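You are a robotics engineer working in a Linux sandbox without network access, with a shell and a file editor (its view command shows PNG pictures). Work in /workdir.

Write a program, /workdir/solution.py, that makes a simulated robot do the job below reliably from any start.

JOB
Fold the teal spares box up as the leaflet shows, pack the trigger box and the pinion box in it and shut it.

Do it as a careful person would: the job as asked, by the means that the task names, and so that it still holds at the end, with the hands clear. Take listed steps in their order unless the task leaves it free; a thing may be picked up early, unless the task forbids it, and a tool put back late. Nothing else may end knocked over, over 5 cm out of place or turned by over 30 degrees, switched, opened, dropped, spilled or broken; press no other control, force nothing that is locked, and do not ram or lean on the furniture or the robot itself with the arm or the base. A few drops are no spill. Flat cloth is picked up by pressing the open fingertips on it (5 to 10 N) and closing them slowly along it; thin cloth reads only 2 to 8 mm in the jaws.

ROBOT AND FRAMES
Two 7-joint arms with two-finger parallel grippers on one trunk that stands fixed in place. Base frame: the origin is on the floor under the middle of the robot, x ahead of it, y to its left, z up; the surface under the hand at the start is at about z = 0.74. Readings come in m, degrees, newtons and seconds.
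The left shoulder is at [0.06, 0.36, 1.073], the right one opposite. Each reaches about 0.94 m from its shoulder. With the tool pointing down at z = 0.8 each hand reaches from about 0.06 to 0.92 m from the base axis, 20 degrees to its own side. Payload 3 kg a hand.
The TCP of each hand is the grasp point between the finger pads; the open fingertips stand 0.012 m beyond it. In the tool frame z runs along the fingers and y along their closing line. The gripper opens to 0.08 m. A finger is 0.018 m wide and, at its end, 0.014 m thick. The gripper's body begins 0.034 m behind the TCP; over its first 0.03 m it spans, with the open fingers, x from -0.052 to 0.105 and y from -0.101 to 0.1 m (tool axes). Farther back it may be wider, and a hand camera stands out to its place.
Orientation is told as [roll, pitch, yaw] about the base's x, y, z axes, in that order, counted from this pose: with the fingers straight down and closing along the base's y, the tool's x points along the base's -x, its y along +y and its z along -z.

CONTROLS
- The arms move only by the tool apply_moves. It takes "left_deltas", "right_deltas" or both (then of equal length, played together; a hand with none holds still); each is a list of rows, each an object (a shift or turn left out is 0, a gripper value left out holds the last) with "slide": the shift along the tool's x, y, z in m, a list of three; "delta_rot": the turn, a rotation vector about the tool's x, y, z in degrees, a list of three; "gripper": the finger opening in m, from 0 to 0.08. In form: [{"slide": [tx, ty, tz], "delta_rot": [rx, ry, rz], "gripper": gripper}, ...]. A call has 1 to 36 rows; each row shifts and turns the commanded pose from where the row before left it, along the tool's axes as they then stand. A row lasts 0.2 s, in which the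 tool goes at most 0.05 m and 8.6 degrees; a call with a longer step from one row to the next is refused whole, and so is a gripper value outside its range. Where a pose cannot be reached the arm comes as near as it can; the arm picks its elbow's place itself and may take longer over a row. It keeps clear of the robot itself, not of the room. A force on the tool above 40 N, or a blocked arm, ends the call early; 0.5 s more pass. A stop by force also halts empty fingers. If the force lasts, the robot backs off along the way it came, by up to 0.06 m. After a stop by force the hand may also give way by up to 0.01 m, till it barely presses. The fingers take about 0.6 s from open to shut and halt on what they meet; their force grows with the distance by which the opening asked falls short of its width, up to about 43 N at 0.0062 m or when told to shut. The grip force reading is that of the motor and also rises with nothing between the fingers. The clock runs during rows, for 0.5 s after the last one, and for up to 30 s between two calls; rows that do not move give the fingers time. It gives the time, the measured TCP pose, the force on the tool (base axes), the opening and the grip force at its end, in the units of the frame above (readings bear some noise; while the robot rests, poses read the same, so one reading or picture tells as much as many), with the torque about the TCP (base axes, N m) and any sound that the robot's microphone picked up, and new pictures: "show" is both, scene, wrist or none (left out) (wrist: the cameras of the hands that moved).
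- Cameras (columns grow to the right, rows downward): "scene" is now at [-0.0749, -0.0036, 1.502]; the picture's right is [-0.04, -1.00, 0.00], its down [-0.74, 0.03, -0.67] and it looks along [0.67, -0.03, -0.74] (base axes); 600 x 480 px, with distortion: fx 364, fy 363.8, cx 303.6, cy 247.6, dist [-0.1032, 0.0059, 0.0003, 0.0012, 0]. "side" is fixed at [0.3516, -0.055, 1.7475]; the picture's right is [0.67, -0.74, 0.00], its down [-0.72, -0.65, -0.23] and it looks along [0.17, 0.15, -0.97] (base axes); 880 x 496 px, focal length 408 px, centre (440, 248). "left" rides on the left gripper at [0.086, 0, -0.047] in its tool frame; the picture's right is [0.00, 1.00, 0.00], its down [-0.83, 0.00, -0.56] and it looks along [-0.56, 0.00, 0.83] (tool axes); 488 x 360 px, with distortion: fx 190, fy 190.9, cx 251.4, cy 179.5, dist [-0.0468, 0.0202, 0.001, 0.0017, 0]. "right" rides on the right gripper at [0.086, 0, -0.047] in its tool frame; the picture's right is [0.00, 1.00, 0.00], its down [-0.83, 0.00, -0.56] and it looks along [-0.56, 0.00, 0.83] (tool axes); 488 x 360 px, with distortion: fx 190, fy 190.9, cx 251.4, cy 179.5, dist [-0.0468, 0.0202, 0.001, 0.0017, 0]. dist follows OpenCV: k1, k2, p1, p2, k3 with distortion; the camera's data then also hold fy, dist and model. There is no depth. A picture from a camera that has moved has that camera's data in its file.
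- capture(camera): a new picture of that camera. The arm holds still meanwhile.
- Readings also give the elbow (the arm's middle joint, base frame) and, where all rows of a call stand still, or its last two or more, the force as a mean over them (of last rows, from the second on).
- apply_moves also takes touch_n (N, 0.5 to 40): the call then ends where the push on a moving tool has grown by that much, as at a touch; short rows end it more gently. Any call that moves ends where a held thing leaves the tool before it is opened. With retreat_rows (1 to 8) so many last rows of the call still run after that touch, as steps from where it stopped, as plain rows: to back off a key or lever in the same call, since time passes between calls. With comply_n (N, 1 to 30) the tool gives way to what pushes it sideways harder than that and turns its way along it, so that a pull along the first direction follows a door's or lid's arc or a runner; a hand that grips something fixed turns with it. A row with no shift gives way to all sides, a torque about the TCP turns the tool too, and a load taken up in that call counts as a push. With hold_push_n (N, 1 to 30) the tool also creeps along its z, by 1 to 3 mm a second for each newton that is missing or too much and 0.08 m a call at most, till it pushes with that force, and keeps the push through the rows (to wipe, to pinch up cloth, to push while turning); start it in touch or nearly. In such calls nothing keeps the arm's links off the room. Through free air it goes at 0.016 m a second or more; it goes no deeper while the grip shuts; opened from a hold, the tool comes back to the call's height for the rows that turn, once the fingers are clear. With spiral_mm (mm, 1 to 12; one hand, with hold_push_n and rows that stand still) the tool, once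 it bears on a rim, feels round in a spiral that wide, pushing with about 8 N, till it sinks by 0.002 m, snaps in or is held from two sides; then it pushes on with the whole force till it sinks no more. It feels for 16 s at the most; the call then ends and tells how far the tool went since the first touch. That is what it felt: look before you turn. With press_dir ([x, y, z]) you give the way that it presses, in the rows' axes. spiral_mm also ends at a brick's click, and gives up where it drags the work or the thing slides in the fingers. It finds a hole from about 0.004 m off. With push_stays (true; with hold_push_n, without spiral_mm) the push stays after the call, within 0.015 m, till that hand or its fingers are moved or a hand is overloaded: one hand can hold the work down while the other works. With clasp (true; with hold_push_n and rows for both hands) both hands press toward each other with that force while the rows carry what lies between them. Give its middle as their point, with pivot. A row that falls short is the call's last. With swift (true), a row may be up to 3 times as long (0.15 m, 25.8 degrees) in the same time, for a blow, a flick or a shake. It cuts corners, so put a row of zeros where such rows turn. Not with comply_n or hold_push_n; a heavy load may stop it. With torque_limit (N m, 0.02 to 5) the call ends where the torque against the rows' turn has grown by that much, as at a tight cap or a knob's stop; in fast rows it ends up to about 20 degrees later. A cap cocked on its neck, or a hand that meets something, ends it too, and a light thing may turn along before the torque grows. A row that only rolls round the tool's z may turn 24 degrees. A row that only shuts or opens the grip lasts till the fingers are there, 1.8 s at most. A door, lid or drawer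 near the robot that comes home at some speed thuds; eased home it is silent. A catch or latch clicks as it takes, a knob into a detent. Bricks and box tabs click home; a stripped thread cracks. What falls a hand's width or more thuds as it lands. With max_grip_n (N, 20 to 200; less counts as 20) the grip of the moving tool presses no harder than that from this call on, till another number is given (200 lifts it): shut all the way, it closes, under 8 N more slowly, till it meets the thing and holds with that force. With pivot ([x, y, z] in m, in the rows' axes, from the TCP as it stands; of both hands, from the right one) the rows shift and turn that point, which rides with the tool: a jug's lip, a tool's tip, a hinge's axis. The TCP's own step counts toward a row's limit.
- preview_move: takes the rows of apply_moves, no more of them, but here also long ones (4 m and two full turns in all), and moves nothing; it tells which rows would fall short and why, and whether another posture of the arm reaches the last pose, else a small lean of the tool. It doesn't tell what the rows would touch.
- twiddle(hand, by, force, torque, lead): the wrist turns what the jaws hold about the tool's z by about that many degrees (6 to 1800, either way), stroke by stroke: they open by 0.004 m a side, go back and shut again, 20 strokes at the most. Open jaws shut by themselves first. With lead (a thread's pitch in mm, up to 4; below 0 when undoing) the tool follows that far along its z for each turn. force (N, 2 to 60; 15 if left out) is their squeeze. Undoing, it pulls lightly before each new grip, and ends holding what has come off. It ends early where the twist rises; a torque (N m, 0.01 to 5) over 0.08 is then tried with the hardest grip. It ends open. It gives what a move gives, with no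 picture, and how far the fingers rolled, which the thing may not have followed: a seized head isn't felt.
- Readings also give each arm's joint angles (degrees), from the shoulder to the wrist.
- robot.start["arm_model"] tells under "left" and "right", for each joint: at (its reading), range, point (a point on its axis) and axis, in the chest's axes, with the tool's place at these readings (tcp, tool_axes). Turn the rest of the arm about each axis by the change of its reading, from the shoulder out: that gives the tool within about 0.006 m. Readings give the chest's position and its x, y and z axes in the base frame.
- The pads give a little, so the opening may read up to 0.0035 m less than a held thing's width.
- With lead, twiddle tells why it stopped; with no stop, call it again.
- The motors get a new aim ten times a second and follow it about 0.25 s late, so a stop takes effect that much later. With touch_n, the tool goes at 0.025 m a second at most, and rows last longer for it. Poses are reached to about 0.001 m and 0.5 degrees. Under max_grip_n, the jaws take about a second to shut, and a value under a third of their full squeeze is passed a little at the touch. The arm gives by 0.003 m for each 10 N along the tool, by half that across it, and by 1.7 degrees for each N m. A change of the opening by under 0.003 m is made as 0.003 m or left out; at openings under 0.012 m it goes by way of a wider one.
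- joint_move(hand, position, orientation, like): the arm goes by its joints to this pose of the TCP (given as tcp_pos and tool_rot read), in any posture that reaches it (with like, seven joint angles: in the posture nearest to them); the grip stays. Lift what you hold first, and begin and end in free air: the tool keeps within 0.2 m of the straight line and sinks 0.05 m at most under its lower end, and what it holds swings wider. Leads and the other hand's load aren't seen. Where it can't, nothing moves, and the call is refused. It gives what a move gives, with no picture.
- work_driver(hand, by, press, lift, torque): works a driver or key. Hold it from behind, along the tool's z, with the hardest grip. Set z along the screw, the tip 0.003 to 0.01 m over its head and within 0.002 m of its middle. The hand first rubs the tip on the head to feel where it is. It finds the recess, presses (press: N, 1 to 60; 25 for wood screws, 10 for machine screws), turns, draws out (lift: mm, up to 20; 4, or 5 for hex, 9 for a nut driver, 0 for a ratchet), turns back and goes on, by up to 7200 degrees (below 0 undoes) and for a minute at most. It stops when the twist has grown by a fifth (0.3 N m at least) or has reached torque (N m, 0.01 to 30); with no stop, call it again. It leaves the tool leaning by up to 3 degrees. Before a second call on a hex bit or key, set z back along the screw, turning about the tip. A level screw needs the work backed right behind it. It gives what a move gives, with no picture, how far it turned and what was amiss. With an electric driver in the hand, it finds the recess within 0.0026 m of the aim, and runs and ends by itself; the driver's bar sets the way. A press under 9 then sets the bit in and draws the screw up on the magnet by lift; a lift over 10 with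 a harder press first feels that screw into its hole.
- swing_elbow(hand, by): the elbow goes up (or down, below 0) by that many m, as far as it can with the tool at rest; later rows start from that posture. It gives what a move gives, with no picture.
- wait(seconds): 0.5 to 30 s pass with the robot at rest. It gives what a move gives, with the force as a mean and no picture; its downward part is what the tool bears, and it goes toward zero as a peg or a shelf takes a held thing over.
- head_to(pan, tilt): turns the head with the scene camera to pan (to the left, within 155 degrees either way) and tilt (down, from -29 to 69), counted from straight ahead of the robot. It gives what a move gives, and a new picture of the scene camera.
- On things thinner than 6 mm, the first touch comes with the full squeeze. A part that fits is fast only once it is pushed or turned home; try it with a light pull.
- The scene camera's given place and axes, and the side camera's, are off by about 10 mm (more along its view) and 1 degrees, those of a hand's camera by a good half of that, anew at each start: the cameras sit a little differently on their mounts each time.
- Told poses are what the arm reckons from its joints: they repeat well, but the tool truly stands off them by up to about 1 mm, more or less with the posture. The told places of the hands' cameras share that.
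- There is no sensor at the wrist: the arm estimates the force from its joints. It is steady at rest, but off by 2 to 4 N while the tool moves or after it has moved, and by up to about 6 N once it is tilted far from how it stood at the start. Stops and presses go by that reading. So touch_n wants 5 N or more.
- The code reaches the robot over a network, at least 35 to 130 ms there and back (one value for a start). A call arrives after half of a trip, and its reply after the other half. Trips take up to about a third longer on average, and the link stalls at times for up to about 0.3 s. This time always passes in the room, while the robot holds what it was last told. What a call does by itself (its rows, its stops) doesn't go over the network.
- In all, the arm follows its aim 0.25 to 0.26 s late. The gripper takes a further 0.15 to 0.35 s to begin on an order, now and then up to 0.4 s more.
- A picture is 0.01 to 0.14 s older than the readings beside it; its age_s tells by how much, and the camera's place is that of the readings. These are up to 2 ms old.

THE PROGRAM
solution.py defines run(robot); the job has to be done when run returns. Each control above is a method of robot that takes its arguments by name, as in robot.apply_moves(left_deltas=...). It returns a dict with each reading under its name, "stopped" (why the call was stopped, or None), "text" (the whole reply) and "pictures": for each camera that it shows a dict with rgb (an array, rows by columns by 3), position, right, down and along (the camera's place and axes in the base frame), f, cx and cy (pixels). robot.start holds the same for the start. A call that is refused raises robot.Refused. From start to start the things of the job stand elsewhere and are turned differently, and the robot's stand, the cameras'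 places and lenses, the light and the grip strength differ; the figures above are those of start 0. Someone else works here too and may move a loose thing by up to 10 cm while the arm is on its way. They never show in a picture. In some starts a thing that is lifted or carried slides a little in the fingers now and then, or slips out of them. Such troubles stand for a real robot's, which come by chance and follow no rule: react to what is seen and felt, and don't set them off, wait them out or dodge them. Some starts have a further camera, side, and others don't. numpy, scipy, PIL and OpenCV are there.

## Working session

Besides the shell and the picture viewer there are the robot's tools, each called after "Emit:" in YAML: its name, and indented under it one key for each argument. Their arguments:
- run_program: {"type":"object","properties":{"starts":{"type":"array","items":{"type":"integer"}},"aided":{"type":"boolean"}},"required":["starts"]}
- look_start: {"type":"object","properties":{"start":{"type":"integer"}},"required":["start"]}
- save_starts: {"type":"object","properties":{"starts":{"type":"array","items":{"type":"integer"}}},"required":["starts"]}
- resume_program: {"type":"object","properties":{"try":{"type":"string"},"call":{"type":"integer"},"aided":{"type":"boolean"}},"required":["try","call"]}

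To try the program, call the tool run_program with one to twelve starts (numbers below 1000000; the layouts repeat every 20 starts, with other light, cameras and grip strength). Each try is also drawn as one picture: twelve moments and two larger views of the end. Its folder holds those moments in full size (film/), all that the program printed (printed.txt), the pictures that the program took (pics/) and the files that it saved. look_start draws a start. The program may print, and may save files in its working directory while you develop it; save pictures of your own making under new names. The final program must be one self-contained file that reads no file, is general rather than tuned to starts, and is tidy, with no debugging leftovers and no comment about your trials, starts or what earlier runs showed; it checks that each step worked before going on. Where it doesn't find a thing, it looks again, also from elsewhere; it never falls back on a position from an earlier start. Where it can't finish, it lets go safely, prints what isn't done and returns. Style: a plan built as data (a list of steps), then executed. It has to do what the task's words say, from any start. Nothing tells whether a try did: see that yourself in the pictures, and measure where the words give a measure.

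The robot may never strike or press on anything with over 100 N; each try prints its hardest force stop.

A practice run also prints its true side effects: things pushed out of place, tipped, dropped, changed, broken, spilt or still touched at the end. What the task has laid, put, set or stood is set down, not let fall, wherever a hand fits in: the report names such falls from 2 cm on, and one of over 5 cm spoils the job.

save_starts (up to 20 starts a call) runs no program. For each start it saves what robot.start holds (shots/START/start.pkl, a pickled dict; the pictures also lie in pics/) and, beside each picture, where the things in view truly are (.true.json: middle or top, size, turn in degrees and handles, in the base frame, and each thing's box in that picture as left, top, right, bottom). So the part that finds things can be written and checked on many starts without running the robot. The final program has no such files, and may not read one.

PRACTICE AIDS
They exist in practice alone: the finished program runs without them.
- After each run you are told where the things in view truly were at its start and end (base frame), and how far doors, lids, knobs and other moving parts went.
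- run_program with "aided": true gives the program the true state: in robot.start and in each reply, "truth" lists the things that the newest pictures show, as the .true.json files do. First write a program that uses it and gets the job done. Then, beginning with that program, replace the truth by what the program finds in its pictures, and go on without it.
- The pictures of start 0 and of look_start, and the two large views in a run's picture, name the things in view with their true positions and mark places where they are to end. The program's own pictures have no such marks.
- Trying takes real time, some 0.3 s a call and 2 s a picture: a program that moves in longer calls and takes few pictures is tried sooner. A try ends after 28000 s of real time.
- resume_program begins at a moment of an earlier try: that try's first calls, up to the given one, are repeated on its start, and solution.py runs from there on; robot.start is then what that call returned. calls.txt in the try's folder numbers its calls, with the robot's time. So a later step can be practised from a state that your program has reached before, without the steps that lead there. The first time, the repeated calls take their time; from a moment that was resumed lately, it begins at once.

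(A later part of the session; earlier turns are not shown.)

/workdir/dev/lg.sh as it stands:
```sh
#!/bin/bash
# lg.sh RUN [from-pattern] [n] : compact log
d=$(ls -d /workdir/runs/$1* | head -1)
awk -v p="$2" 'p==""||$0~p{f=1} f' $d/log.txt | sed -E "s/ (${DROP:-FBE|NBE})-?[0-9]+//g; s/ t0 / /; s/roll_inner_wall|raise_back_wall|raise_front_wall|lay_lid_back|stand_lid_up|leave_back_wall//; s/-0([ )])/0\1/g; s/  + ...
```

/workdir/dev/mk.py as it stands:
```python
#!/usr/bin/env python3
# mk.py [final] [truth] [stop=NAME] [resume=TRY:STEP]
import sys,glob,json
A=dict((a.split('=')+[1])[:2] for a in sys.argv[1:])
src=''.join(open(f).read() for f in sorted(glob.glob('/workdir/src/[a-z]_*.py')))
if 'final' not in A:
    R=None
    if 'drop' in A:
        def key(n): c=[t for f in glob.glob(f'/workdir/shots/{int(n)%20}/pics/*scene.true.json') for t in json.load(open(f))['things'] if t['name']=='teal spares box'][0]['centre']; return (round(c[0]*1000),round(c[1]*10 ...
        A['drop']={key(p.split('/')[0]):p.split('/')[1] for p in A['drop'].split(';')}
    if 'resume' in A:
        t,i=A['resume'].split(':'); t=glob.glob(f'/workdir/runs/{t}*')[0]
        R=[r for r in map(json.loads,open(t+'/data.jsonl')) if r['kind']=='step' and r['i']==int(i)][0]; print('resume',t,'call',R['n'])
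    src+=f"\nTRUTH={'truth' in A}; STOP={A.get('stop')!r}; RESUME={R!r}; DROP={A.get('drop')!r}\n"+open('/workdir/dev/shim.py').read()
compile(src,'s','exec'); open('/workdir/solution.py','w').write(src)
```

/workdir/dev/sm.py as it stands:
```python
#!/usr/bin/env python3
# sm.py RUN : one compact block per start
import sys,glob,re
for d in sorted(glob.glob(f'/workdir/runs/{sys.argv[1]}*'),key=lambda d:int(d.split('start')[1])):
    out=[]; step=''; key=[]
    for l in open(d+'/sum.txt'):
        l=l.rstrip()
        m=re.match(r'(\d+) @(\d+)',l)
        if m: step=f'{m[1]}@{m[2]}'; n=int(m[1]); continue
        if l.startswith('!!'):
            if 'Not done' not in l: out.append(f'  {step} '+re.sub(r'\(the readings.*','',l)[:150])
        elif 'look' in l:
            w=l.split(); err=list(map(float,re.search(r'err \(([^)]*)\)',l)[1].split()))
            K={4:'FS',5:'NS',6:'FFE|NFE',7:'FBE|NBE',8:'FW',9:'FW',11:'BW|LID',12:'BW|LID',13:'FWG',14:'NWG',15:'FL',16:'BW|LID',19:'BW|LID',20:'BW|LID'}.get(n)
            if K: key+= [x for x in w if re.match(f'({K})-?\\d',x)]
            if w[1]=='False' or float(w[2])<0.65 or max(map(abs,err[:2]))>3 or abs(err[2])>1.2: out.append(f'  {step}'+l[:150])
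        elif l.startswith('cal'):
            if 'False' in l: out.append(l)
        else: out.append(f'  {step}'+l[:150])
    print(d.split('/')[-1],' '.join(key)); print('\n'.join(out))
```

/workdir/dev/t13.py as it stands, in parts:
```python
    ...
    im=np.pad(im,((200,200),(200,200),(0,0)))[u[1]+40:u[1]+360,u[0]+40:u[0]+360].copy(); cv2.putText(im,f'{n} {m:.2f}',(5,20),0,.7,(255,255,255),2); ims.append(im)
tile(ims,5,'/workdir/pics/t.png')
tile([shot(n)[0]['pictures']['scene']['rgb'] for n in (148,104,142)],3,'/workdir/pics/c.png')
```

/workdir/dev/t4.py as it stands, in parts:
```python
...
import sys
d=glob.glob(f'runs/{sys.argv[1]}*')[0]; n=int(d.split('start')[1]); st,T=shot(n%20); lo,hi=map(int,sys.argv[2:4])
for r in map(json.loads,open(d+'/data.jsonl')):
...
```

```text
truly, at the start (base frame, m): teal spares box middle [0.477, 0.153, 0.741], turned 25.0 degrees; trigger box middle [0.713, -0.186, 0.754], turned 167.0 degrees; teal spares box inside top [0.476, 0.155, 0.743], turned 25.0 degrees; pinion box middle [0.538, -0.102, 0.756], turned 35.0 degrees; teal spares box right back ear middle [0.535, 0.296, 0.741], turned to 0.0 degrees (shut 90.0, open 0.0); box leaflet middle [0.832, 0.301, 0.873], turned -80.0 degrees; teal spares box right side middle [0.58, 0.202, 0.741], turned to 0.0 degrees (shut 90.0, open 0.0); teal spares box right lid wing middle [0.482, 0.384, 0.741], turned to 0.0 degrees (shut 90.0, open 0.0); teal spares box back wall middle [0.432, 0.247, 0.741], turned to -0.0 degrees (shut 90.0, open 0.0); red gasket middle [0.606, -0.491, 0.751], turned -81.0 degrees; teal spares box lid middle [0.389, 0.337, 0.741], turned to -0.0 degrees (shut 90.0, open 0.0); teal spares box right front ear middle [0.626, 0.106, 0.741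], turned to -0.0 degrees (shut 90.0, open 0.0); teal spares box inner wall middle [0.544, 0.013, 0.741], turned to 0.0 degrees (shut 90.0, open 0.0); teal spares box left front ear middle [0.42, 0.008, 0.741], turned to -0.0 degrees (shut 90.0, open 0.0); teal spares box lid flap middle [0.349, 0.422, 0.741], turned to 0.0 degrees (shut 90.0, open 0.0); teal spares box front wall middle [0.522, 0.059, 0.741], turned to -0.0 degrees (shut 90.0, open 0.0)
truly, at the end (base frame, m): teal spares box middle [0.521, 0.082, 0.741], turned 9.0 degrees; trigger box middle [0.553, 0.109, 0.757], turned -81.0 degrees; teal spares box inside top [0.521, 0.083, 0.743], turned 9.0 degrees; pinion box middle [0.493, 0.046, 0.759], turned 100.0 degrees; red gasket middle [0.606, -0.491, 0.751], turned -81.0 degrees; teal spares box back wall middle [0.509, 0.163, 0.764], turned to 87.2 degrees (shut 90.0, open 0.0); teal spares box left back ear middle [0.444, 0.149, 0.764], turned to 89.4 degrees (shut 90.0, open 0.0); teal spares box right back ear middle [0.575, 0.169, 0.764], turned to 89.3 degrees (shut 90.0, open 0.0); brass ring gear middle [0.629, -0.636, 0.745], turned -91.0 degrees; teal spares box lid middle [0.52, 0.089, 0.786], turned to 92.8 degrees (shut 90.0, open 0.0); teal spacer ring middle [0.76, -0.467, 0.744], turned -87.0 degrees; teal spares box left lid wing middle [0.435, 0.072, 0.769], turned to 91.4 degrees (shut 90.0, open 0.0); box leaflet middle [0.832, 0.301, 0.873], turned -80.0 degrees; teal spares box right lid wing middle [0.607, 0.099, 0.769], turned to 90.0 degrees (shut 90.0, open 0.0); teal spares box left side middle [0.431, 0.067, 0.764], turned to 90.0 degrees (shut 90.0, open 0.0)
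truly, parts that move: teal spares box right back ear turns from 90 (shut) to 0 (open) degrees: 0 at the start, -38.5 to 140.2 on the way, 89.3 at the end; teal spares box right side turns from 90 (shut) to 0 (open) degrees: 0 at the start, 0 to 149.1 on the way, 89.5 at the end; teal spares box right lid wing turns from 90 (shut) to 0 (open) degrees: 0 at the start, 0 to 152.8 on the way, 90 at the end; teal spares box back wall turns from 90 (shut) to 0 (open) degrees: -0 at the start, -0.1 to 90.6 on the way, 87.2 at the end; teal spares box lid turns from 90 (shut) to 0 (open) degrees: -0 at the start, -0.2 to 93 on the way, 92.8 at the end; teal spares box right front ear turns from 90 (shut) to 0 (open) degrees: -0 at the start, -38.6 to 141.6 on the way, 89.6 at the end; teal spares box inner wall turns from 90 (shut) to 0 (open) degrees: 0 at the start, 0 to 109 on the way, 88.5 at the end; teal spares box left front ear turns from 90 (shut) to 0 (open) degrees: -0 at the start, -50.6 to 142 on the way, 89.6 at the end
The spares box is folded, packed and shut.

start 58: the program ran to its end; ended at 847 s after 482 calls; force stops 0; side effects: none; picture: runs/082_start58/film.png
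truly, at the start (base frame, m): teal spares box middle [0.551, 0.158, 0.741], turned 20.0 degrees; trigger box middle [0.604, -0.082, 0.754], turned -93.0 degrees; teal spares box inside top [0.55, 0.16, 0.743], turned 20.0 degrees; pinion box middle [0.452, -0.156, 0.756], turned 101.0 degrees; teal spares box right back ear middle [0.623, 0.294, 0.741], turned to 0.0 degrees (shut 90.0, open 0.0); teal spares box back wall middle [0.515, 0.256, 0.741], turned to -0.0 degrees (shut 90.0, open 0.0); teal spares box right lid wing middle [0.579, 0.387, 0.741], turned to 0.0 degrees (shut 90.0, open 0.0); teal spares box lid middle [0.482, 0.349, 0.741], turned to 0.0 degrees (shut 90.0, open 0.0); teal spares box right side middle [0.658, 0.197, 0.741], turned to 0.0 degrees (shut 90.0, open 0.0); teal spares box left back ear middle [0.408, 0.217, 0.741], turned to 0.0 degrees (shut 90.0, open 0.0); teal spares box lid flap middle [0.449, 0.438, 0.741], turned to 0.0 degrees (shut 90.0, open 0.0); teal spares box left lid wing middle [0.383, 0.316, 0.741], turned to 0.0 degrees (shut 90.0, open 0.0); teal spares box left side middle [0.443, 0.119, 0.741], turned to 0.0 degrees (shut 90.0, open 0.0); box leaflet middle [0.841, 0.172, 0.873], turned -72.0 degrees; teal spares box front wall middle [0.586, 0.06, 0.741], turned to -0.0 degrees (shut 90.0, open 0.0); teal spares box right front ear middle [0.694, 0.097, 0.741], turned to -0.0 degrees (shut 90.0, open 0.0)
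truly, at the end (base frame, m): teal spares box middle [0.509, 0.083, 0.741], turned 9.0 degrees; trigger box middle [0.539, 0.112, 0.757], turned -81.0 degrees; teal spares box inside top [0.509, 0.084, 0.743], turned 9.0 degrees; pinion box middle [0.477, 0.05, 0.759], turned 99.0 degrees; red gasket middle [0.556, -0.441, 0.751], turned -81.0 degrees; brass ring gear middle [0.579, -0.586, 0.745], turned -91.0 degrees; teal spares box back wall middle [0.497, 0.164, 0.764], turned to 87.2 degrees (shut 90.0, open 0.0); teal spares box left back ear middle [0.432, 0.15, 0.764], turned to 89.4 degrees (shut 90.0, open 0.0); teal spares box right back ear middle [0.563, 0.17, 0.764], turned to 89.3 degrees (shut 90.0, open 0.0); teal spacer ring middle [0.709, -0.418, 0.744], turned -87.0 degrees; teal spares box lid middle [0.508, 0.09, 0.786], turned to 93.0 degrees (shut 90.0, open 0.0); thick ring gear middle [0.727, -0.56, 0.748], turned -73.0 degrees; teal spares box left lid wing middle [0.423, 0.074, 0.769], turned to 89.7 degrees (shut 90.0, open 0.0); teal spares box right lid wing middle [0.594, 0.1, 0.769], turned to 91.0 degrees (shut 90.0, open 0.0)
truly, parts that move: teal spares box right back ear turns from 90 (shut) to 0 (open) degrees: 0 at the start, -46.7 to 142.8 on the way, 89.3 at the end; teal spares box back wall turns from 90 (shut) to 0 (open) degrees: -0 at the start, -0.1 to 90.4 on the way, 87.2 at the end; teal spares box right lid wing turns from 90 (shut) to 0 (open) degrees: 0 at the start, 0 to 154.7 on the way, 91 at the end; teal spares box lid turns from 90 (shut) to 0 (open) degrees: 0 at the start, -0.2 to 93 on the way, 93 at the end; teal spares box right side turns from 90 (shut) to 0 (open) degrees: 0 at the start, 0 to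 151.2 on the way, 89.5 at the end; teal spares box left back ear turns from 90 (shut) to 0 (open) degrees: 0 at the start, -49.2 to 145.5 on the way, 89.4 at the end; teal spares box lid flap turns from 90 (shut) to 0 (open) degrees: 0 at the start, -0.1 to 113.4 on the way, 85.7 at the end; teal spares box left lid wing turns from 90 (shut) to 0 (open) degrees: 0 at the start, 0 to 152.7 on the way, 89.7 at the end
The spares box is folded, packed and shut.

start 59: the program ran to its end; ended at 778 s after 461 calls; force stops 0; side effects: none; picture: runs/082_start59/film.png
truly, at the start (base frame, m): teal spares box middle [0.583, 0.124, 0.741], turned -1.0 degrees; trigger box middle [0.628, -0.288, 0.754], turned 8.0 degrees; teal spares box inside top [0.583, 0.126, 0.743], turned -1.0 degrees; pinion box middle [0.593, -0.13, 0.756], turned 122.0 degrees; teal spares box back wall middle [0.585, 0.229, 0.741], turned to -0.0 degrees (shut 90.0, open 0.0); teal spares box lid middle [0.587, 0.328, 0.741], turned to 0.0 degrees (shut 90.0, open 0.0); teal spares box right back ear middle [0.699, 0.226, 0.741], turned to 0.0 degrees (shut 90.0, open 0.0); teal spares box right lid wing middle [0.691, 0.329, 0.741], turned to 0.0 degrees (shut 90.0, open 0.0); teal spares box left back ear middle [0.471, 0.23, 0.741], turned to 0.0 degrees (shut 90.0, open 0.0); teal spares box left lid wing middle [0.483, 0.332, 0.741], turned to 0.0 degrees (shut 90.0, open 0.0); teal spares box right side middle [0.697, 0.122, 0.741], turned to 0.0 degrees (shut 90.0, open 0.0); teal spares box lid flap middle [0.589, 0.422, 0.741], turned to 0.0 degrees (shut 90.0, open 0.0); teal spares box left side middle [0.469, 0.126, 0.741], turned to 0.0 degrees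 (shut 90.0, open 0.0); box leaflet middle [0.87, 0.173, 0.873], turned -74.0 degrees; teal spares box front wall middle [0.581, 0.02, 0.741], turned to -0.0 degrees (shut 90.0, open 0.0); teal spares box inner wall middle [0.581, -0.031, 0.741], turned to 0.0 degrees (shut 90.0, open 0.0)
truly, at the end (base frame, m): teal spares box middle [0.517, 0.083, 0.741], turned 9.0 degrees; teal spares box inside top [0.516, 0.085, 0.743], turned 9.0 degrees; pinion box middle [0.487, 0.049, 0.759], turned 100.0 degrees; red gasket middle [0.606, -0.541, 0.751], turned -81.0 degrees; teal spares box back wall middle [0.504, 0.165, 0.764], turned to 87.2 degrees (shut 90.0, open 0.0); teal spares box left back ear middle [0.439, 0.151, 0.764], turned to 89.4 degrees (shut 90.0, open 0.0); teal spares box right back ear middle [0.57, 0.171, 0.764], turned to 89.3 degrees (shut 90.0, open 0.0); teal spares box lid middle [0.515, 0.09, 0.786], turned to 92.9 degrees (shut 90.0, open 0.0); brass ring gear middle [0.629, -0.686, 0.745], turned -91.0 degrees; teal spares box left lid wing middle [0.43, 0.074, 0.769], turned to 89.6 degrees (shut 90.0, open 0.0); teal spacer ring middle [0.76, -0.517, 0.744], turned -87.0 degrees
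truly, parts that move: teal spares box back wall turns from 90 (shut) to 0 (open) degrees: -0 at the start, -0.1 to 90.5 on the way, 87.2 at the end; teal spares box lid turns from 90 (shut) to 0 (open) degrees: 0 at the start, -0.2 to 92.9 on the way, 92.9 at the end; teal spares box right back ear turns from 90 (shut) to 0 (open) degrees: 0 at the start, -34.9 to 142 on the way, 89.3 at the end; teal spares box right lid wing turns from 90 (shut) to 0 (open) degrees: 0 at the start, 0 to 152.7 on the way, 89.9 at the end; teal spares box left back ear turns from 90 (shut) to 0 (open) degrees: 0 at the start, -50.4 to 146.7 on the way, 89.4 at the end; teal spares box left lid wing turns from 90 (shut) to 0 (open) degrees: 0 at the start, 0 to 152.3 on the way, 89.6 at the end; teal spares box right side turns from 90 (shut) to 0 (open) degrees: 0 at the start, 0 to 148.3 on the way, 89.2 at the end; teal spares box lid flap turns from 90 (shut) to 0 (open) degrees: 0 at the start, -0.1 to 111 on the way, 85.5 at the end
The spares box is folded, packed and shut.
```

```bash
cd /workdir && cat > dev/fin.py <<'E'
# fin.py RUN : per start, the last look into the tray and the last look at the shut box
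import sys,glob,numpy as np,cv2
from PIL import Image
ims=[]
for d in sorted(glob.glob(f'runs/{sys.argv[1]}*'),key=lambda d:int(d.split('start')[1])):
    R=sorted(glob.glob(d+'/pics/*_right.png'))
    a,b=(np.array(Image.open(f).convert('RGB'))[10:270,100:400].copy() for f in (R[-4],R[-1]))
    cv2.putText(a,d.split('start')[1],(5,25),0,.9,(255,255,255),2); ims.append(np.hstack([a,b]))
while len(ims)%3: ims.append(ims[0]*0)
Image.fromarray(np.vstack([np.hstack(ims[i:i+3]) for i in range(0,len(ims),3)])).save('pics/t.png')
E
python3 dev/fin.py 082; grep -n -i "stop\|click" runs/082_start37/calls.txt | cut -c1-200 | head; sed -n 170,175p runs/082_start37/calls.txt | cut -c1-200
```

```text
170 308.9 s apply_moves
171 309.6 s apply_moves
172 310.8 s apply_moves
173 312.3 s apply_moves
174 313.4 s apply_moves
175 314.6 s apply_moves
```

View /workdir/pics/t.png

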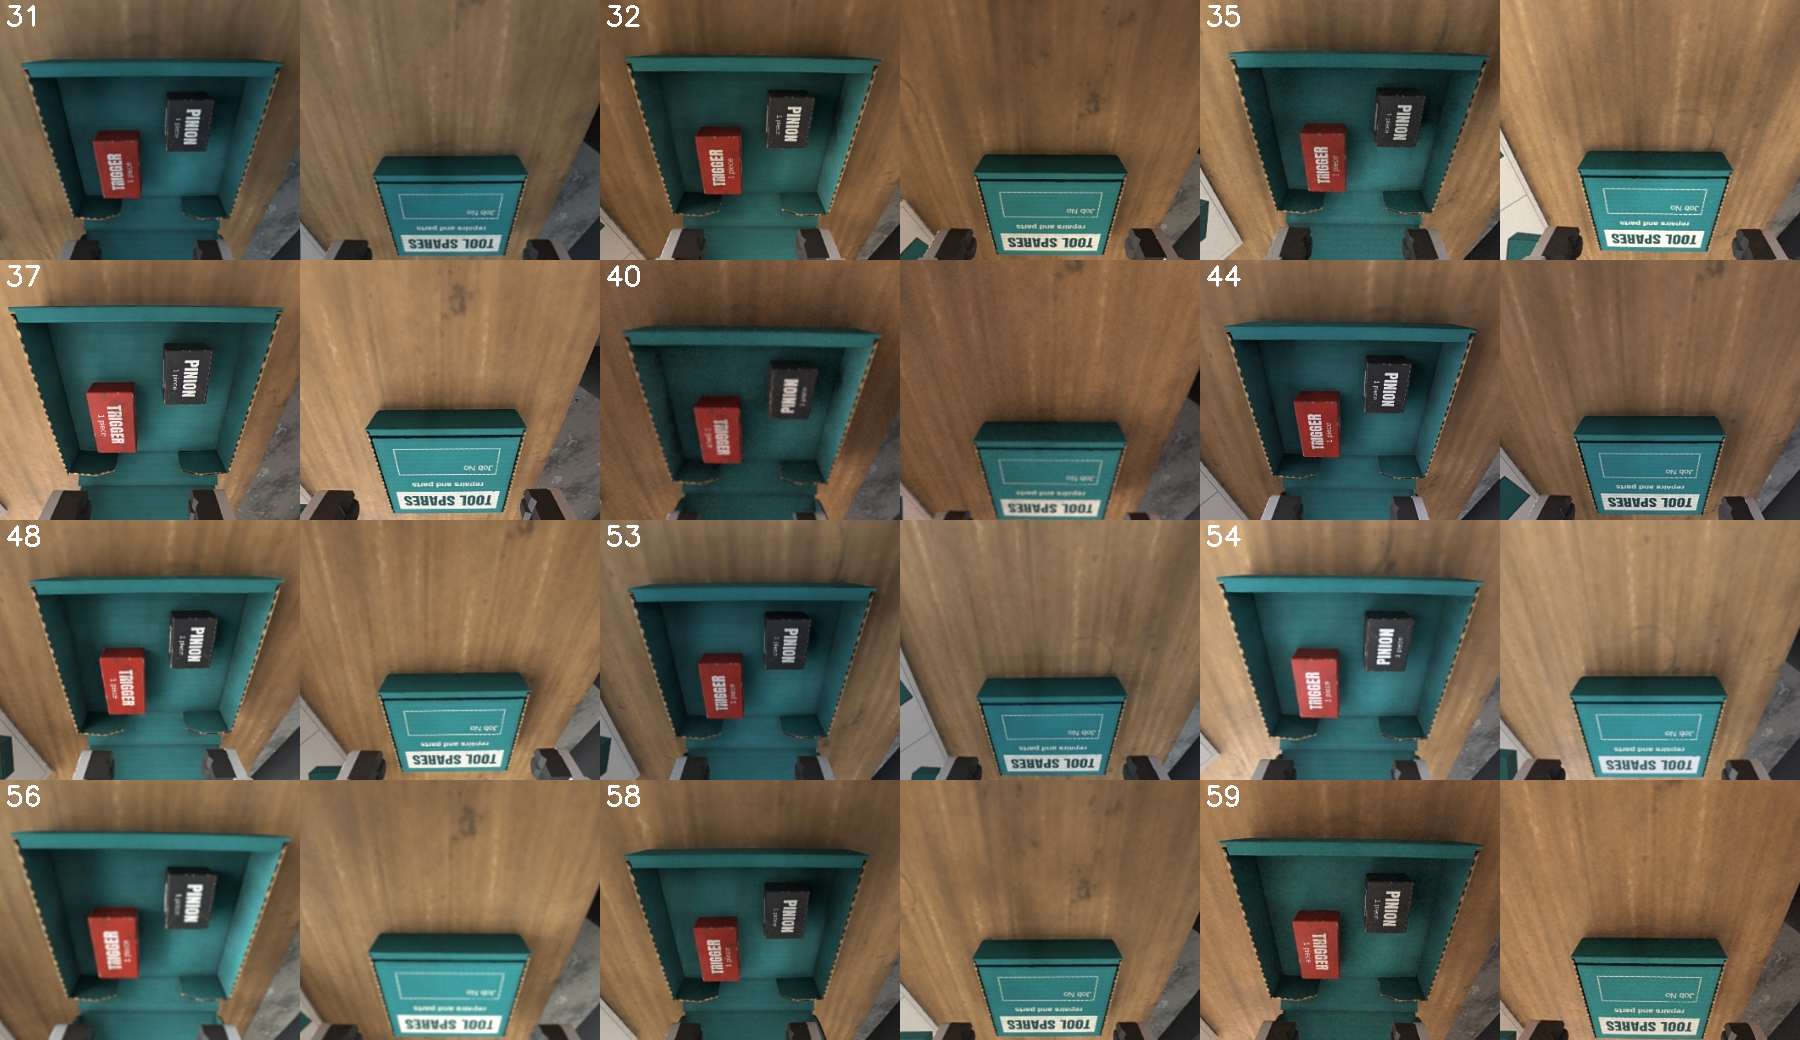

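View /workdir/runs/082_start37/film.png

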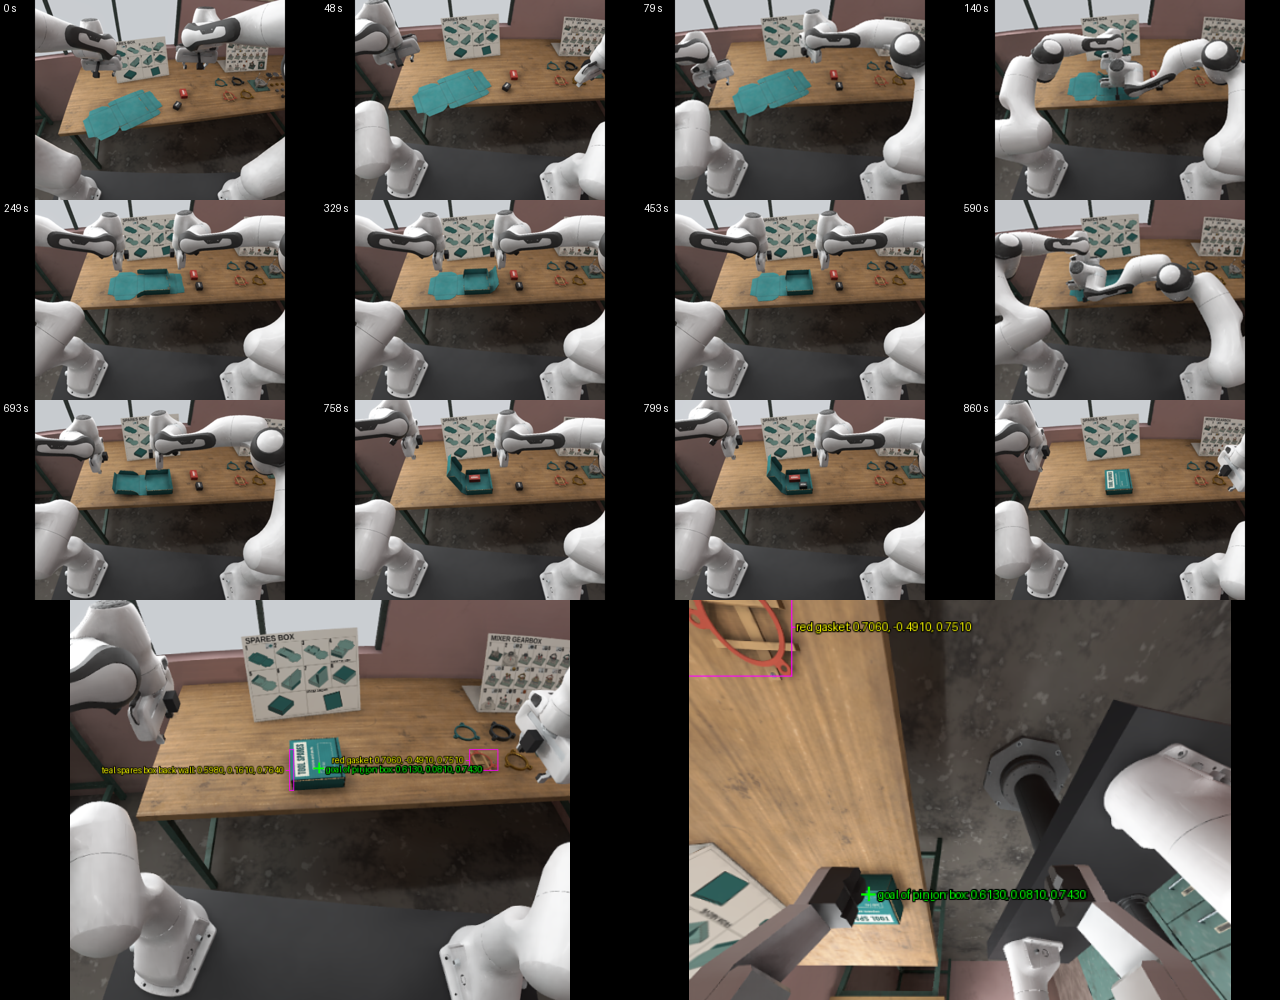

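```bash
cd /workdir && cp solution.py old/final_082.py && python3 dev/mk.py stop="raise the back"
```

```text
(no output)
```

Emit:
run_program:
  starts: [35,37]
  aided: true

```text
start 35: the program ran to its end; ended at 383 s after 232 calls; force stops 0; side effects: none; picture: runs/083_start35/film.png
truly, at the start (base frame, m): teal spares box middle [0.504, 0.052, 0.741], turned 13.0 degrees; trigger box middle [0.594, -0.252, 0.754], turned -151.0 degrees; teal spares box inside top [0.504, 0.054, 0.743], turned 13.0 degrees; pinion box middle [0.418, -0.226, 0.756], turned 70.0 degrees; box leaflet middle [0.796, 0.127, 0.873], turned -79.0 degrees; teal spares box right side middle [0.615, 0.078, 0.741], turned to 0.0 degrees (shut 90.0, open 0.0); teal spares box right back ear middle [0.591, 0.179, 0.741], turned to 0.0 degrees (shut 90.0, open 0.0); teal spares box right front ear middle [0.64, -0.025, 0.741], turned to -0.0 degrees (shut 90.0, open 0.0); teal spares box right lid wing middle [0.558, 0.277, 0.741], turned to 0.0 degrees (shut 90.0, open 0.0); teal spares box back wall middle [0.48, 0.153, 0.741], turned to -0.0 degrees (shut 90.0, open 0.0); teal spares box inner wall middle [0.54, -0.099, 0.741], turned to 0.0 degrees (shut 90.0, open 0.0); teal spares box front wall middle [0.529, -0.05, 0.741], turned to -0.0 degrees (shut 90.0, open 0.0); red gasket middle [0.556, -0.591, 0.751], turned -81.0 degrees; teal spares box lid middle [0.457, 0.25, 0.741], turned to 0.0 degrees (shut 90.0, open 0.0); teal spares box wall top middle [0.535, -0.075, 0.741], turned to -0.0 degrees (shut 90.0, open 0.0); teal spacer ring middle [0.71, -0.567, 0.744], turned -87.0 degrees
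truly, at the end (base frame, m): teal spares box middle [0.508, 0.079, 0.742], turned 9.0 degrees; trigger box middle [0.594, -0.252, 0.754], turned -151.0 degrees; teal spares box inside top [0.508, 0.081, 0.743], turned 9.0 degrees; pinion box middle [0.428, -0.25, 0.756], turned 9.0 degrees; teal spares box wall top middle [0.52, 0.001, 0.787], turned to 90.3 degrees (shut 90.0, open 0.0); teal spares box front wall middle [0.521, -0.002, 0.764], turned to 89.3 degrees (shut 90.0, open 0.0); teal spares box inner wall middle [0.52, 0.005, 0.764], turned to 88.8 degrees (shut 90.0, open 0.0); teal spares box right front ear middle [0.582, 0.011, 0.764], turned to 89.6 degrees (shut 90.0, open 0.0); teal spares box left front ear middle [0.458, -0.008, 0.764], turned to 89.6 degrees (shut 90.0, open 0.0); teal spares box lid middle [0.477, 0.28, 0.741], turned to 0.0 degrees (shut 90.0, open 0.0); teal spares box back wall middle [0.492, 0.182, 0.741], turned to -0.0 degrees (shut 90.0, open 0.0); teal spares box lid flap middle [0.463, 0.373, 0.741], turned to -0.0 degrees (shut 90.0, open 0.0); teal spares box left lid wing middle [0.374, 0.267, 0.742], turned to 0.0 degrees (shut 90.0, open 0.0); teal spares box right back ear middle [0.561, 0.171, 0.764], turned to 80.7 degrees (shut 90.0, open 0.0); teal spares box left back ear middle [0.431, 0.148, 0.764], turned to 86.6 degrees (shut 90.0, open 0.0); teal spares box right lid wing middle [0.58, 0.299, 0.742], turned to 0.0 degrees (shut 90.0, open 0.0)
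truly, parts that move: teal spares box right side turns from 90 (shut) to 0 (open) degrees: 0 at the start, 0 to 150.5 on the way, 90.1 at the end; teal spares box right back ear turns from 90 (shut) to 0 (open) degrees: 0 at the start, -44 to 141.5 on the way, 80.7 at the end; teal spares box right front ear turns from 90 (shut) to 0 (open) degrees: -0 at the start, -44 to 142.3 on the way, 89.6 at the end; teal spares box right lid wing turns from 90 (shut) to 0 (open) degrees: 0 at the start, 0 to 0 on the way, 0 at the end; teal spares box back wall turns from 90 (shut) to 0 (open) degrees: -0 at the start, -0 to 0.2 on the way, -0 at the end; teal spares box inner wall turns from 90 (shut) to 0 (open) degrees: 0 at the start, 0 to 108.2 on the way, 88.8 at the end; teal spares box front wall turns from 90 (shut) to 0 (open) degrees: -0 at the start, -0.1 to 90.8 on the way, 89.3 at the end; teal spares box lid turns from 90 (shut) to 0 (open) degrees: 0 at the start, -0.2 to 0.4 on the way, 0 at the end

start 37: the program ran to its end; ended at 388 s after 234 calls; force stops 0; side effects: none; picture: runs/083_start37/film.png
truly, at the start (base frame, m): teal spares box middle [0.575, 0.183, 0.741], turned 33.0 degrees; trigger box middle [0.709, -0.16, 0.754], turned 6.0 degrees; teal spares box inside top [0.574, 0.185, 0.743], turned 33.0 degrees; pinion box middle [0.591, -0.108, 0.756], turned -32.0 degrees; teal spares box right back ear middle [0.614, 0.332, 0.741], turned to 0.0 degrees (shut 90.0, open 0.0); teal spares box back wall middle [0.518, 0.271, 0.741], turned to -0.0 degrees (shut 90.0, open 0.0); teal spares box right side middle [0.671, 0.245, 0.741], turned to 0.0 degrees (shut 90.0, open 0.0); teal spares box right lid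 wing middle [0.55, 0.413, 0.741], turned to 0.0 degrees (shut 90.0, open 0.0); teal spares box lid middle [0.464, 0.354, 0.741], turned to -0.0 degrees (shut 90.0, open 0.0); teal spares box left back ear middle [0.423, 0.209, 0.741], turned to 0.0 degrees (shut 90.0, open 0.0); teal spares box left lid wing middle [0.375, 0.3, 0.741], turned to 0.0 degrees (shut 90.0, open 0.0); teal spares box left side middle [0.479, 0.121, 0.741], turned to 0.0 degrees (shut 90.0, open 0.0); teal spares box lid flap middle [0.413, 0.434, 0.741], turned to 0.0 degrees (shut 90.0, open 0.0); teal spares box right front ear middle [0.728, 0.155, 0.741], turned to -0.0 degrees (shut 90.0, open 0.0); teal spares box front wall middle [0.631, 0.096, 0.741], turned to -0.0 degrees (shut 90.0, open 0.0); teal spares box wall top middle [0.645, 0.074, 0.741], turned to -0.0 degrees (shut 90.0, open 0.0)
truly, at the end (base frame, m): teal spares box middle [0.615, 0.09, 0.742], turned 8.0 degrees; trigger box middle [0.709, -0.16, 0.754], turned 6.0 degrees; teal spares box inside top [0.614, 0.092, 0.743], turned 8.0 degrees; pinion box middle [0.597, -0.191, 0.756], turned 8.0 degrees; teal spares box wall top middle [0.626, 0.012, 0.787], turned to 89.4 degrees (shut 90.0, open 0.0); teal spares box front wall middle [0.626, 0.009, 0.764], turned to 89.3 degrees (shut 90.0, open 0.0); teal spares box inner wall middle [0.625, 0.016, 0.764], turned to 89.7 degrees (shut 90.0, open 0.0); teal spares box right front ear middle [0.688, 0.021, 0.764], turned to 89.6 degrees (shut 90.0, open 0.0); teal spares box left front ear middle [0.564, 0.004, 0.764], turned to 89.6 degrees (shut 90.0, open 0.0); teal spares box lid middle [0.586, 0.291, 0.741], turned to 0.0 degrees (shut 90.0, open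 0.0); teal spares box back wall middle [0.6, 0.193, 0.742], turned to -0.0 degrees (shut 90.0, open 0.0); teal spares box lid flap middle [0.573, 0.385, 0.741], turned to -0.0 degrees (shut 90.0, open 0.0); teal spares box right back ear middle [0.669, 0.181, 0.764], turned to 82.0 degrees (shut 90.0, open 0.0); teal spares box right lid wing middle [0.689, 0.309, 0.742], turned to 0.0 degrees (shut 90.0, open 0.0); teal spares box left lid wing middle [0.482, 0.28, 0.742], turned to 0.0 degrees (shut 90.0, open 0.0); teal spares box left back ear middle [0.538, 0.16, 0.764], turned to 85.2 degrees (shut 90.0, open 0.0)
truly, parts that move: teal spares box right back ear turns from 90 (shut) to 0 (open) degrees: 0 at the start, -28.1 to 139.5 on the way, 82 at the end; teal spares box back wall turns from 90 (shut) to 0 (open) degrees: -0 at the start, -0 to 0.2 on the way, -0 at the end; teal spares box right side turns from 90 (shut) to 0 (open) degrees: 0 at the start, 0 to 146.7 on the way, 89.2 at the end; teal spares box right lid wing turns from 90 (shut) to 0 (open) degrees: 0 at the start, 0 to 0 on the way, 0 at the end; teal spares box lid turns from 90 (shut) to 0 (open) degrees: -0 at the start, -0.2 to 0.3 on the way, 0 at the end; teal spares box left back ear turns from 90 (shut) to 0 (open) degrees: 0 at the start, -48.5 to 146.6 on the way, 85.2 at the end; teal spares box left lid wing turns from 90 (shut) to 0 (open) degrees: 0 at the start, 0 to 0 on the way, 0 at the end; teal spares box left side turns from 90 (shut) to 0 (open) degrees: 0 at the start, 0 to 151.6 on the way, 90.3 at the end
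```

```bash
cd /workdir && cp old/final_082.py solution.py; python3 dev/sm.py 083 | cut -c1-200; for s in 35 37; do echo == $s; DROP="FBE|NBE" W=190 dev/lg.sh 083_start$s "^## 4 " 400 | grep -B9 -A1 "STOP stopped in.*force" | head -44; done
```

```text
083_start35 FS90/88 NS90/90 FFE83/83 NFE83/84 FBE81/81 NBE85/87 FW55/49 FW88/89

083_start37 FS88/87 NS87/89 FFE84/83 NFE83/83 FBE80/82 NBE84/85 FW58/49 FW89/89

== 35
== 37
```

```bash
cd /workdir && f(){ awk -v a=$2 -v b=$3 'NR>=a-1&&NR<=b{ if(NR>=a) printf "%s:%s%.1f ", $1, substr($4,1,1), $2-p; p=$2}' runs/$1/calls.txt; echo; echo; }; f 082_start35 66 135; DROP="FBE|NBE" W=120 dev/lg.sh 083_start35 "^## 4 " 22; f 082_start37 185 262; DROP="FBE|NBE|FS|NS|FFE|NFE" W=150 dev/lg.sh 083_start37 "^## 9 " 38
```

```text
66:j2.3 67:c0.0 68:c0.1 69:c0.1 70:c0.3 71:c0.1 72:j2.9 73:j3.4 74:a2.0 75:a1.2 76:a0.9 77:a2.1 78:a1.2 79:a1.4 80:a2.6 81:a1.9 82:a1.2 83:a1.4 84:a2.1 85:a3.0 86:j3.6 87:j2.5 88:c0.1 89:c0.0 90:c0.1 91:j3.3 92:j3.4 93:a1.8 94:a1.2 95:a0.7 96:a2.3 97:a1.1 98:a1.4 99:a2.4 100:a1.8 101:a1.2 102:a1.4 103:a1.4 104:a3.0 105:j3.4 106:j2.5 107:c0.0 108:c0.1 109:c0.1 110:j3.2 111:j3.4 112:a1.8 113:a1.3 114:a1.6 115:a2.1 116:a1.2 117:a1.4 118:a2.3 119:a1.8 120:a2.4 121:a0.9 122:a4.2 123:w8.6 124:a2.5 125:a1.3 126:a0.8 127:a1.8 128:j3.6 129:j2.8 130:c0.1 131:c0.0 132:c0.1 133:j3.4 134:j3.4 135:a2.0 

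## 4 @71 fold the far side
[72] T fold_far:951 l(60 200 200) F(0 0 -1) g80 b(0 0 0) 
[73] T fold_far:952 r(-60 -150 200) F(-1 0 0) g80 b(0 0 0) 
[74] fold_far:953 l(155 0 150) F(0 -1 1) g80 r(-61 0 150) F(-2 -1 0) g80 b(0 0 0) 
[75] fold_far:954 r(-35 0 60) F(-1 -2 0) g80 b(0 0 0) 
[76] fold_far:955 r(-35 0 16) F(-1 -1 2) g80 b(0 0 0) 
[77] fold_far:955 r(-35 0 6) F(-2 -1 1) g80 b(1 0 0) TOUCH
[78] fold_far:955 r(-35 1 5) F(3 -4 27) g80 b(1 0 0) 
[79] prise:902 l(150 0 6) F(0 1 1) g80 r(-35 1 5) F(2 -4 30) g80 b(1 0 0) 
[80] prise:903 l(151 0 0) F(0 0 1) g80 r(-35 1 5) F(2 -4 29) g80 b(1 0 0) TOUCH
[81] prise:904 l(146 0 1) F(1 0 2) g80 r(-35 1 5) F(2 -5 30) g80 b(0 1 0) FS1 TOUCH
[82] prise:909 l(136 1 26) F(12 1 2) g80 r(-37 1 5) F(-3 -6 27) g80 b(-2 2 0) FS36 
[83] prise:910 l(151 0 24) F(0 0 1) g80 r(-37 1 5) F(-3 -5 27) g80 b(-2 2 0) FS12 
[84] crease:942 l(71 -1 20) F(9 2 18) g80 r(-35 2 5) F(-2 -7 30) g80 b(0 2 0) FS143 FFE-16 
[86] crease:944 l(156 0 85) F(2 0 2) g80 r(-35 2 5) F(-2 -6 30) g80 b(0 2 0) FS88 FFE-20 
[87] fold_far:957 r(-35 0 97) F(-2 -1 -2) g80 b(0 1 0) FS88 FFE-20 
[88] fold_far:957 r(-35 0 110) F(-1 0 0) g80 b(0 1 0) FS88 FFE-20 
[89] fold_far:958 l(60 200 199) F(2 1 2) g80 r(-99 -100 170) F(-2 -1 0) g80 b(0 1 0) FS88 FFE-20 
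[90] T inspect:839 r(0 -131 170) F(-2 0 1) g80 b(-3 1 0) FS88 FFE-20 
[91] T inspect:840 l(0 201 170) F(0 1 0) g80 b(-3 1 0) FS88 FFE-20 
## look True 0.86 err (-0.5 -0.0 0.2) FS90/88 FFE0/-20/-20
## 5 @94 fold the near side
185:c0.1 186:c0.1 187:a1.9 188:a1.1 189:a1.9 190:a1.1 191:a3.4 192:a1.5 193:a1.2 194:a1.5 195:a1.5 196:a1.5 197:a0.8 198:a2.1 199:a1.2 200:a1.3 201:a1.1 202:a1.2 203:a1.1 204:a1.3 205:a1.9 206:a2.9 207:j3.3 208:j2.3 209:c0.0 210:c0.1 211:c0.0 212:a2.7 213:a1.7 214:a2.0 215:a1.2 216:a3.3 217:a2.1 218:a2.1 219:a1.7 220:a1.2 221:a1.6 222:a1.0 223:a0.9 224:a1.5 225:a2.1 226:a2.2 227:a2.1 228:a0.9 229:a1.8 230:a1.3 231:a1.1 232:a1.4 233:a1.4 234:a1.4 235:a2.8 236:j3.3 237:j2.2 238:c0.0 239:c0.1 240:c0.1 241:a1.6 242:a1.0 243:a2.1 244:a1.2 245:a3.3 246:a2.1 247:a1.6 248:a2.1 249:a1.4 250:a1.7 251:a1.3 252:a1.4 253:a1.0 254:a0.9 255:a1.0 256:a0.9 257:a1.8 258:a1.3 259:a1.4 260:a1.3 261:a1.3 262:a1.5 

## 9 @186 roll the inner wall over
[187] :1051 l(0 61 100) F(0 -2 0) g80 b(-1 -1 0) FW49 WT8 IW10 
[188] :1052 l(0 60 13) F(0 -1 2) g80 b(-1 -1 0) FW49 WT8 IW10 
[189] :1052 l(0 60 2) F(1 0 1) g80 b(-1 -1 0) FW49 WT8 IW10 TOUCH
[190] :1052 l(0 60 2) F(-6 7 26) g80 b(-1 -1 0) FW48 WT7 IW10 
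[191] :1053 l(1 59 2) F(-5 6 29) g80 r(0 -178 61) F(1 0 0) g40 b(0 -2 0) FW48 WT7 IW10 
[192] :1054 l(1 59 2) F(-4 6 28) g80 r(-1 -105 73) F(1 0 0) g40 b(0 -2 0) FW87 WT10 IW11 
[193] :1055 l(1 59 2) F(-4 5 28) g80 r(0 -86 67) F(-1 -2 -2) g39 b(0 -2 0) FW91 WT21 IW20 
[194] :1056 l(1 59 2) F(-4 6 28) g80 r(1 -66 55) F(2 1 4) g53 b(0 -2 0) FW91 WT44 IW22 
[195] :1057 l(1 59 2) F(-4 6 28) g80 r(1 -62 44) F(3 2 3) g49 b(0 -2 0) FW91 WT60 IW23 
[196] :1059 l(-1 109 54) F(1 -2 1) g80 b(-1 -1 0) FW90 WT64 IW21 
[197] :1060 l(0 107 13) F(0 -2 2) g80 b(-1 -1 0) FW89 WT65 IW21 
[198] :1060 l(1 108 2) F(0 -2 2) g80 b(-1 -1 0) FW90 WT65 IW20 TOUCH
[199] :1060 l(1 108 2) F(-3 3 22) g80 b(-1 -1 0) FW90 WT65 IW19 
[200] steadily:1047 l(1 108 2) F(-4 3 24) g80 r(0 -62 36) F(1 1 2) g46 b(-1 -1 0) FW91 WT77 IW22 
[201] steadily:1047 l(1 108 2) F(-4 3 24) g80 r(0 -63 28) F(2 3 2) g43 b(-1 -1 0) FW90 WT93 IW22 
[202] steadily:1047 l(1 108 2) F(-3 3 24) g80 r(0 -65 23) F(1 2 4) g37 b(-1 -1 0) FW90 WT98 IW30 
[203] steadily:1047 l(1 108 2) F(-4 3 25) g80 r(0 -68 16) F(3 3 -1) g31 b(-1 -1 0) FW90 WT98 IW46 STOP stopped in row 3 (right hand): the held thing l
[204] steadily:1047 l(1 108 2) F(-4 3 24) g80 r(0 -68 13) F(1 3 3) g31 b(-1 -1 0) FW90 WT98 IW49 
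[205] steadily:1047 l(1 108 2) F(-3 3 24) g80 r(0 -71 9) F(0 2 3) g26 b(-1 -1 0) FW90 WT98 IW57 
[206] steadily:1047 l(1 107 2) F(-3 3 24) g80 r(0 -73 10) F(0 3 6) g22 b(-1 -2 0) FW89 WT88 IW73 
[207] steadily:1047 l(1 107 2) F(-2 1 23) g80 r(0 -80 11) F(-2 0 8) g9 b(0 -2 0) FW90 WT71 IW109 
[208] steadily:1047 l(2 107 2) F(-2 2 24) g80 r(0 -80 11) F(-4 -2 7) g9 b(0 -2 0) FW90 WT72 IW109 
[209] :1074 l(2 107 2) F(-1 2 22) g80 r(1 -79 10) F(-10 -5 23) g9 b(0 -2 0) FW90 WT72 IW108 
[210] :1078 l(2 107 2) F(-2 3 23) g80 r(0 -79 10) F(-10 -5 20) g9 b(0 -2 0) FW90 WT73 IW107 
[211] :1078 l(2 107 2) F(-2 3 23) g80 r(0 -80 9) F(-11 -7 25) g9 b(0 -2 0) FW90 WT74 IW106 
[212] :1078 l(2 107 2) F(-2 4 25) g80 r(0 -80 9) F(-13 -7 25) g9 b(0 -2 0) FW90 WT76 IW104 
[213] :1078 l(2 107 2) F(-2 4 25) g80 r(0 -80 8) F(-12 -8 26) g9 b(0 -2 0) FW90 WT78 IW103 
[214] :1081 l(2 107 2) F(-4 4 24) g80 r(0 -62 12) F(1 2 -2) g80 CLICKCLICK b(0 -2 0) FW89 WT81 IW98 heard: click, click
[215] :1082 l(2 107 2) F(-4 4 24) g80 r(0 -62 150) F(1 2 -1) g80 b(0 -2 0) FW89 WT81 IW98 
[216] :1083 l(0 107 140) F(2 -1 0) g80 b(0 -2 0) FW89 WT81 IW98 
[217] :1083 l(0 107 150) F(1 -2 1) g80 b(0 -2 0) FW89 WT81 IW98 
[218] T inspect:839 r(0 -130 170) F(-1 2 -1) g80 b(0 -2 0) FW89 WT81 IW98 
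[219] T inspect:840 l(0 201 170) F(0 -2 0) g80 b(0 -2 0) FW89 WT81 IW98 
## look True 0.92 err (1.5 0.4 0.3) FW89/89 WT90/81 IW90/98
## 10 @222 seat its tabs
[223] seat_tabs:1087 r(0 -78 63) F(1 2 -2) g80 b(-2 0 0) FW89 WT81 IW98 
[224] seat_tabs:1088 r(0 -78 49) F(1 1 0) g80 b(-2 0 0) FW89 WT81 IW98 TOUCH
```

```bash
cd /workdir && md5sum solution.py old/final_082.py && wc -l solution.py && python3 -m py_compile solution.py && echo compiled && grep -nE "open\(|np\.load|imread|pickle|truth|imwrite|\.save\(" solution.py; ls; ls tries 2>/dev/null | tail -30
```

```text
1a27088a1d120762179512c990baa58c  solution.py
1a27088a1d120762179512c990baa58c  old/final_082.py
1381 solution.py
compiled
__pycache__
dev
geom.py
old
pics
runs
shots
solution.py
src
start0
truthsum.py
viz.py
```

```bash
cd /workdir && ls runs | tail -30; ls runs/082* | head -40; sed -n 1,40p solution.py
```

```text
074_start24
074_start25
074_start26
075_start13
076_start13
077_start13
078_start0
078_start1
078_start10
078_start2
078_start3
078_start4
078_start5
078_start6
078_start7
078_start9
082_start31
082_start32
082_start35
082_start37
082_start40
082_start44
082_start48
082_start53
082_start54
082_start56
082_start58
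082_start59
083_start35
083_start37
runs/082_start31:
calls.txt
film
film.png
pics
printed.txt
solution.py

runs/082_start32:
calls.txt
film
film.png
pics
printed.txt
solution.py

runs/082_start35:
calls.txt
film
film.png
pics
printed.txt
solution.py

runs/082_start37:
calls.txt
film
film.png
pics
printed.txt
solution.py

runs/082_start40:
calls.txt
film
film.png
pics
printed.txt
solution.py

"""Fold the teal spares box as its leaflet shows, pack the two part boxes in it and shut it.

Lengths are in mm and angles in degrees. The hands are steered by their fingertips in the box frame: its
origin is on the bench under the middle of the box's base, y runs toward the lid (the robot's left), x runs
away from the robot and z is up. Card springs back, so every crease is bent too far and held for a while.
"""
from collections import namedtuple
from contextlib import suppress
from itertools import product

import cv2
import numpy as np
from scipy.optimize import least_squares
from scipy.spatial.transform import Rotation

X, Y, Z = np.eye(3)
LEFT, RIGHT = HANDS = ('left', 'right')


class Trouble(Exception):
    """Something did not go as planned."""


def vec(*values):
    return np.array(values, float)


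def sin(angle):
    return np.sin(np.radians(angle))


def cos(angle):
    return np.cos(np.radians(angle))


def turn(axis, angle=1.0):
    return Rotation.from_rotvec(np.asarray(axis, float) * angle, degrees=True).as_matrix()


def wrap(angle, period=360):
```

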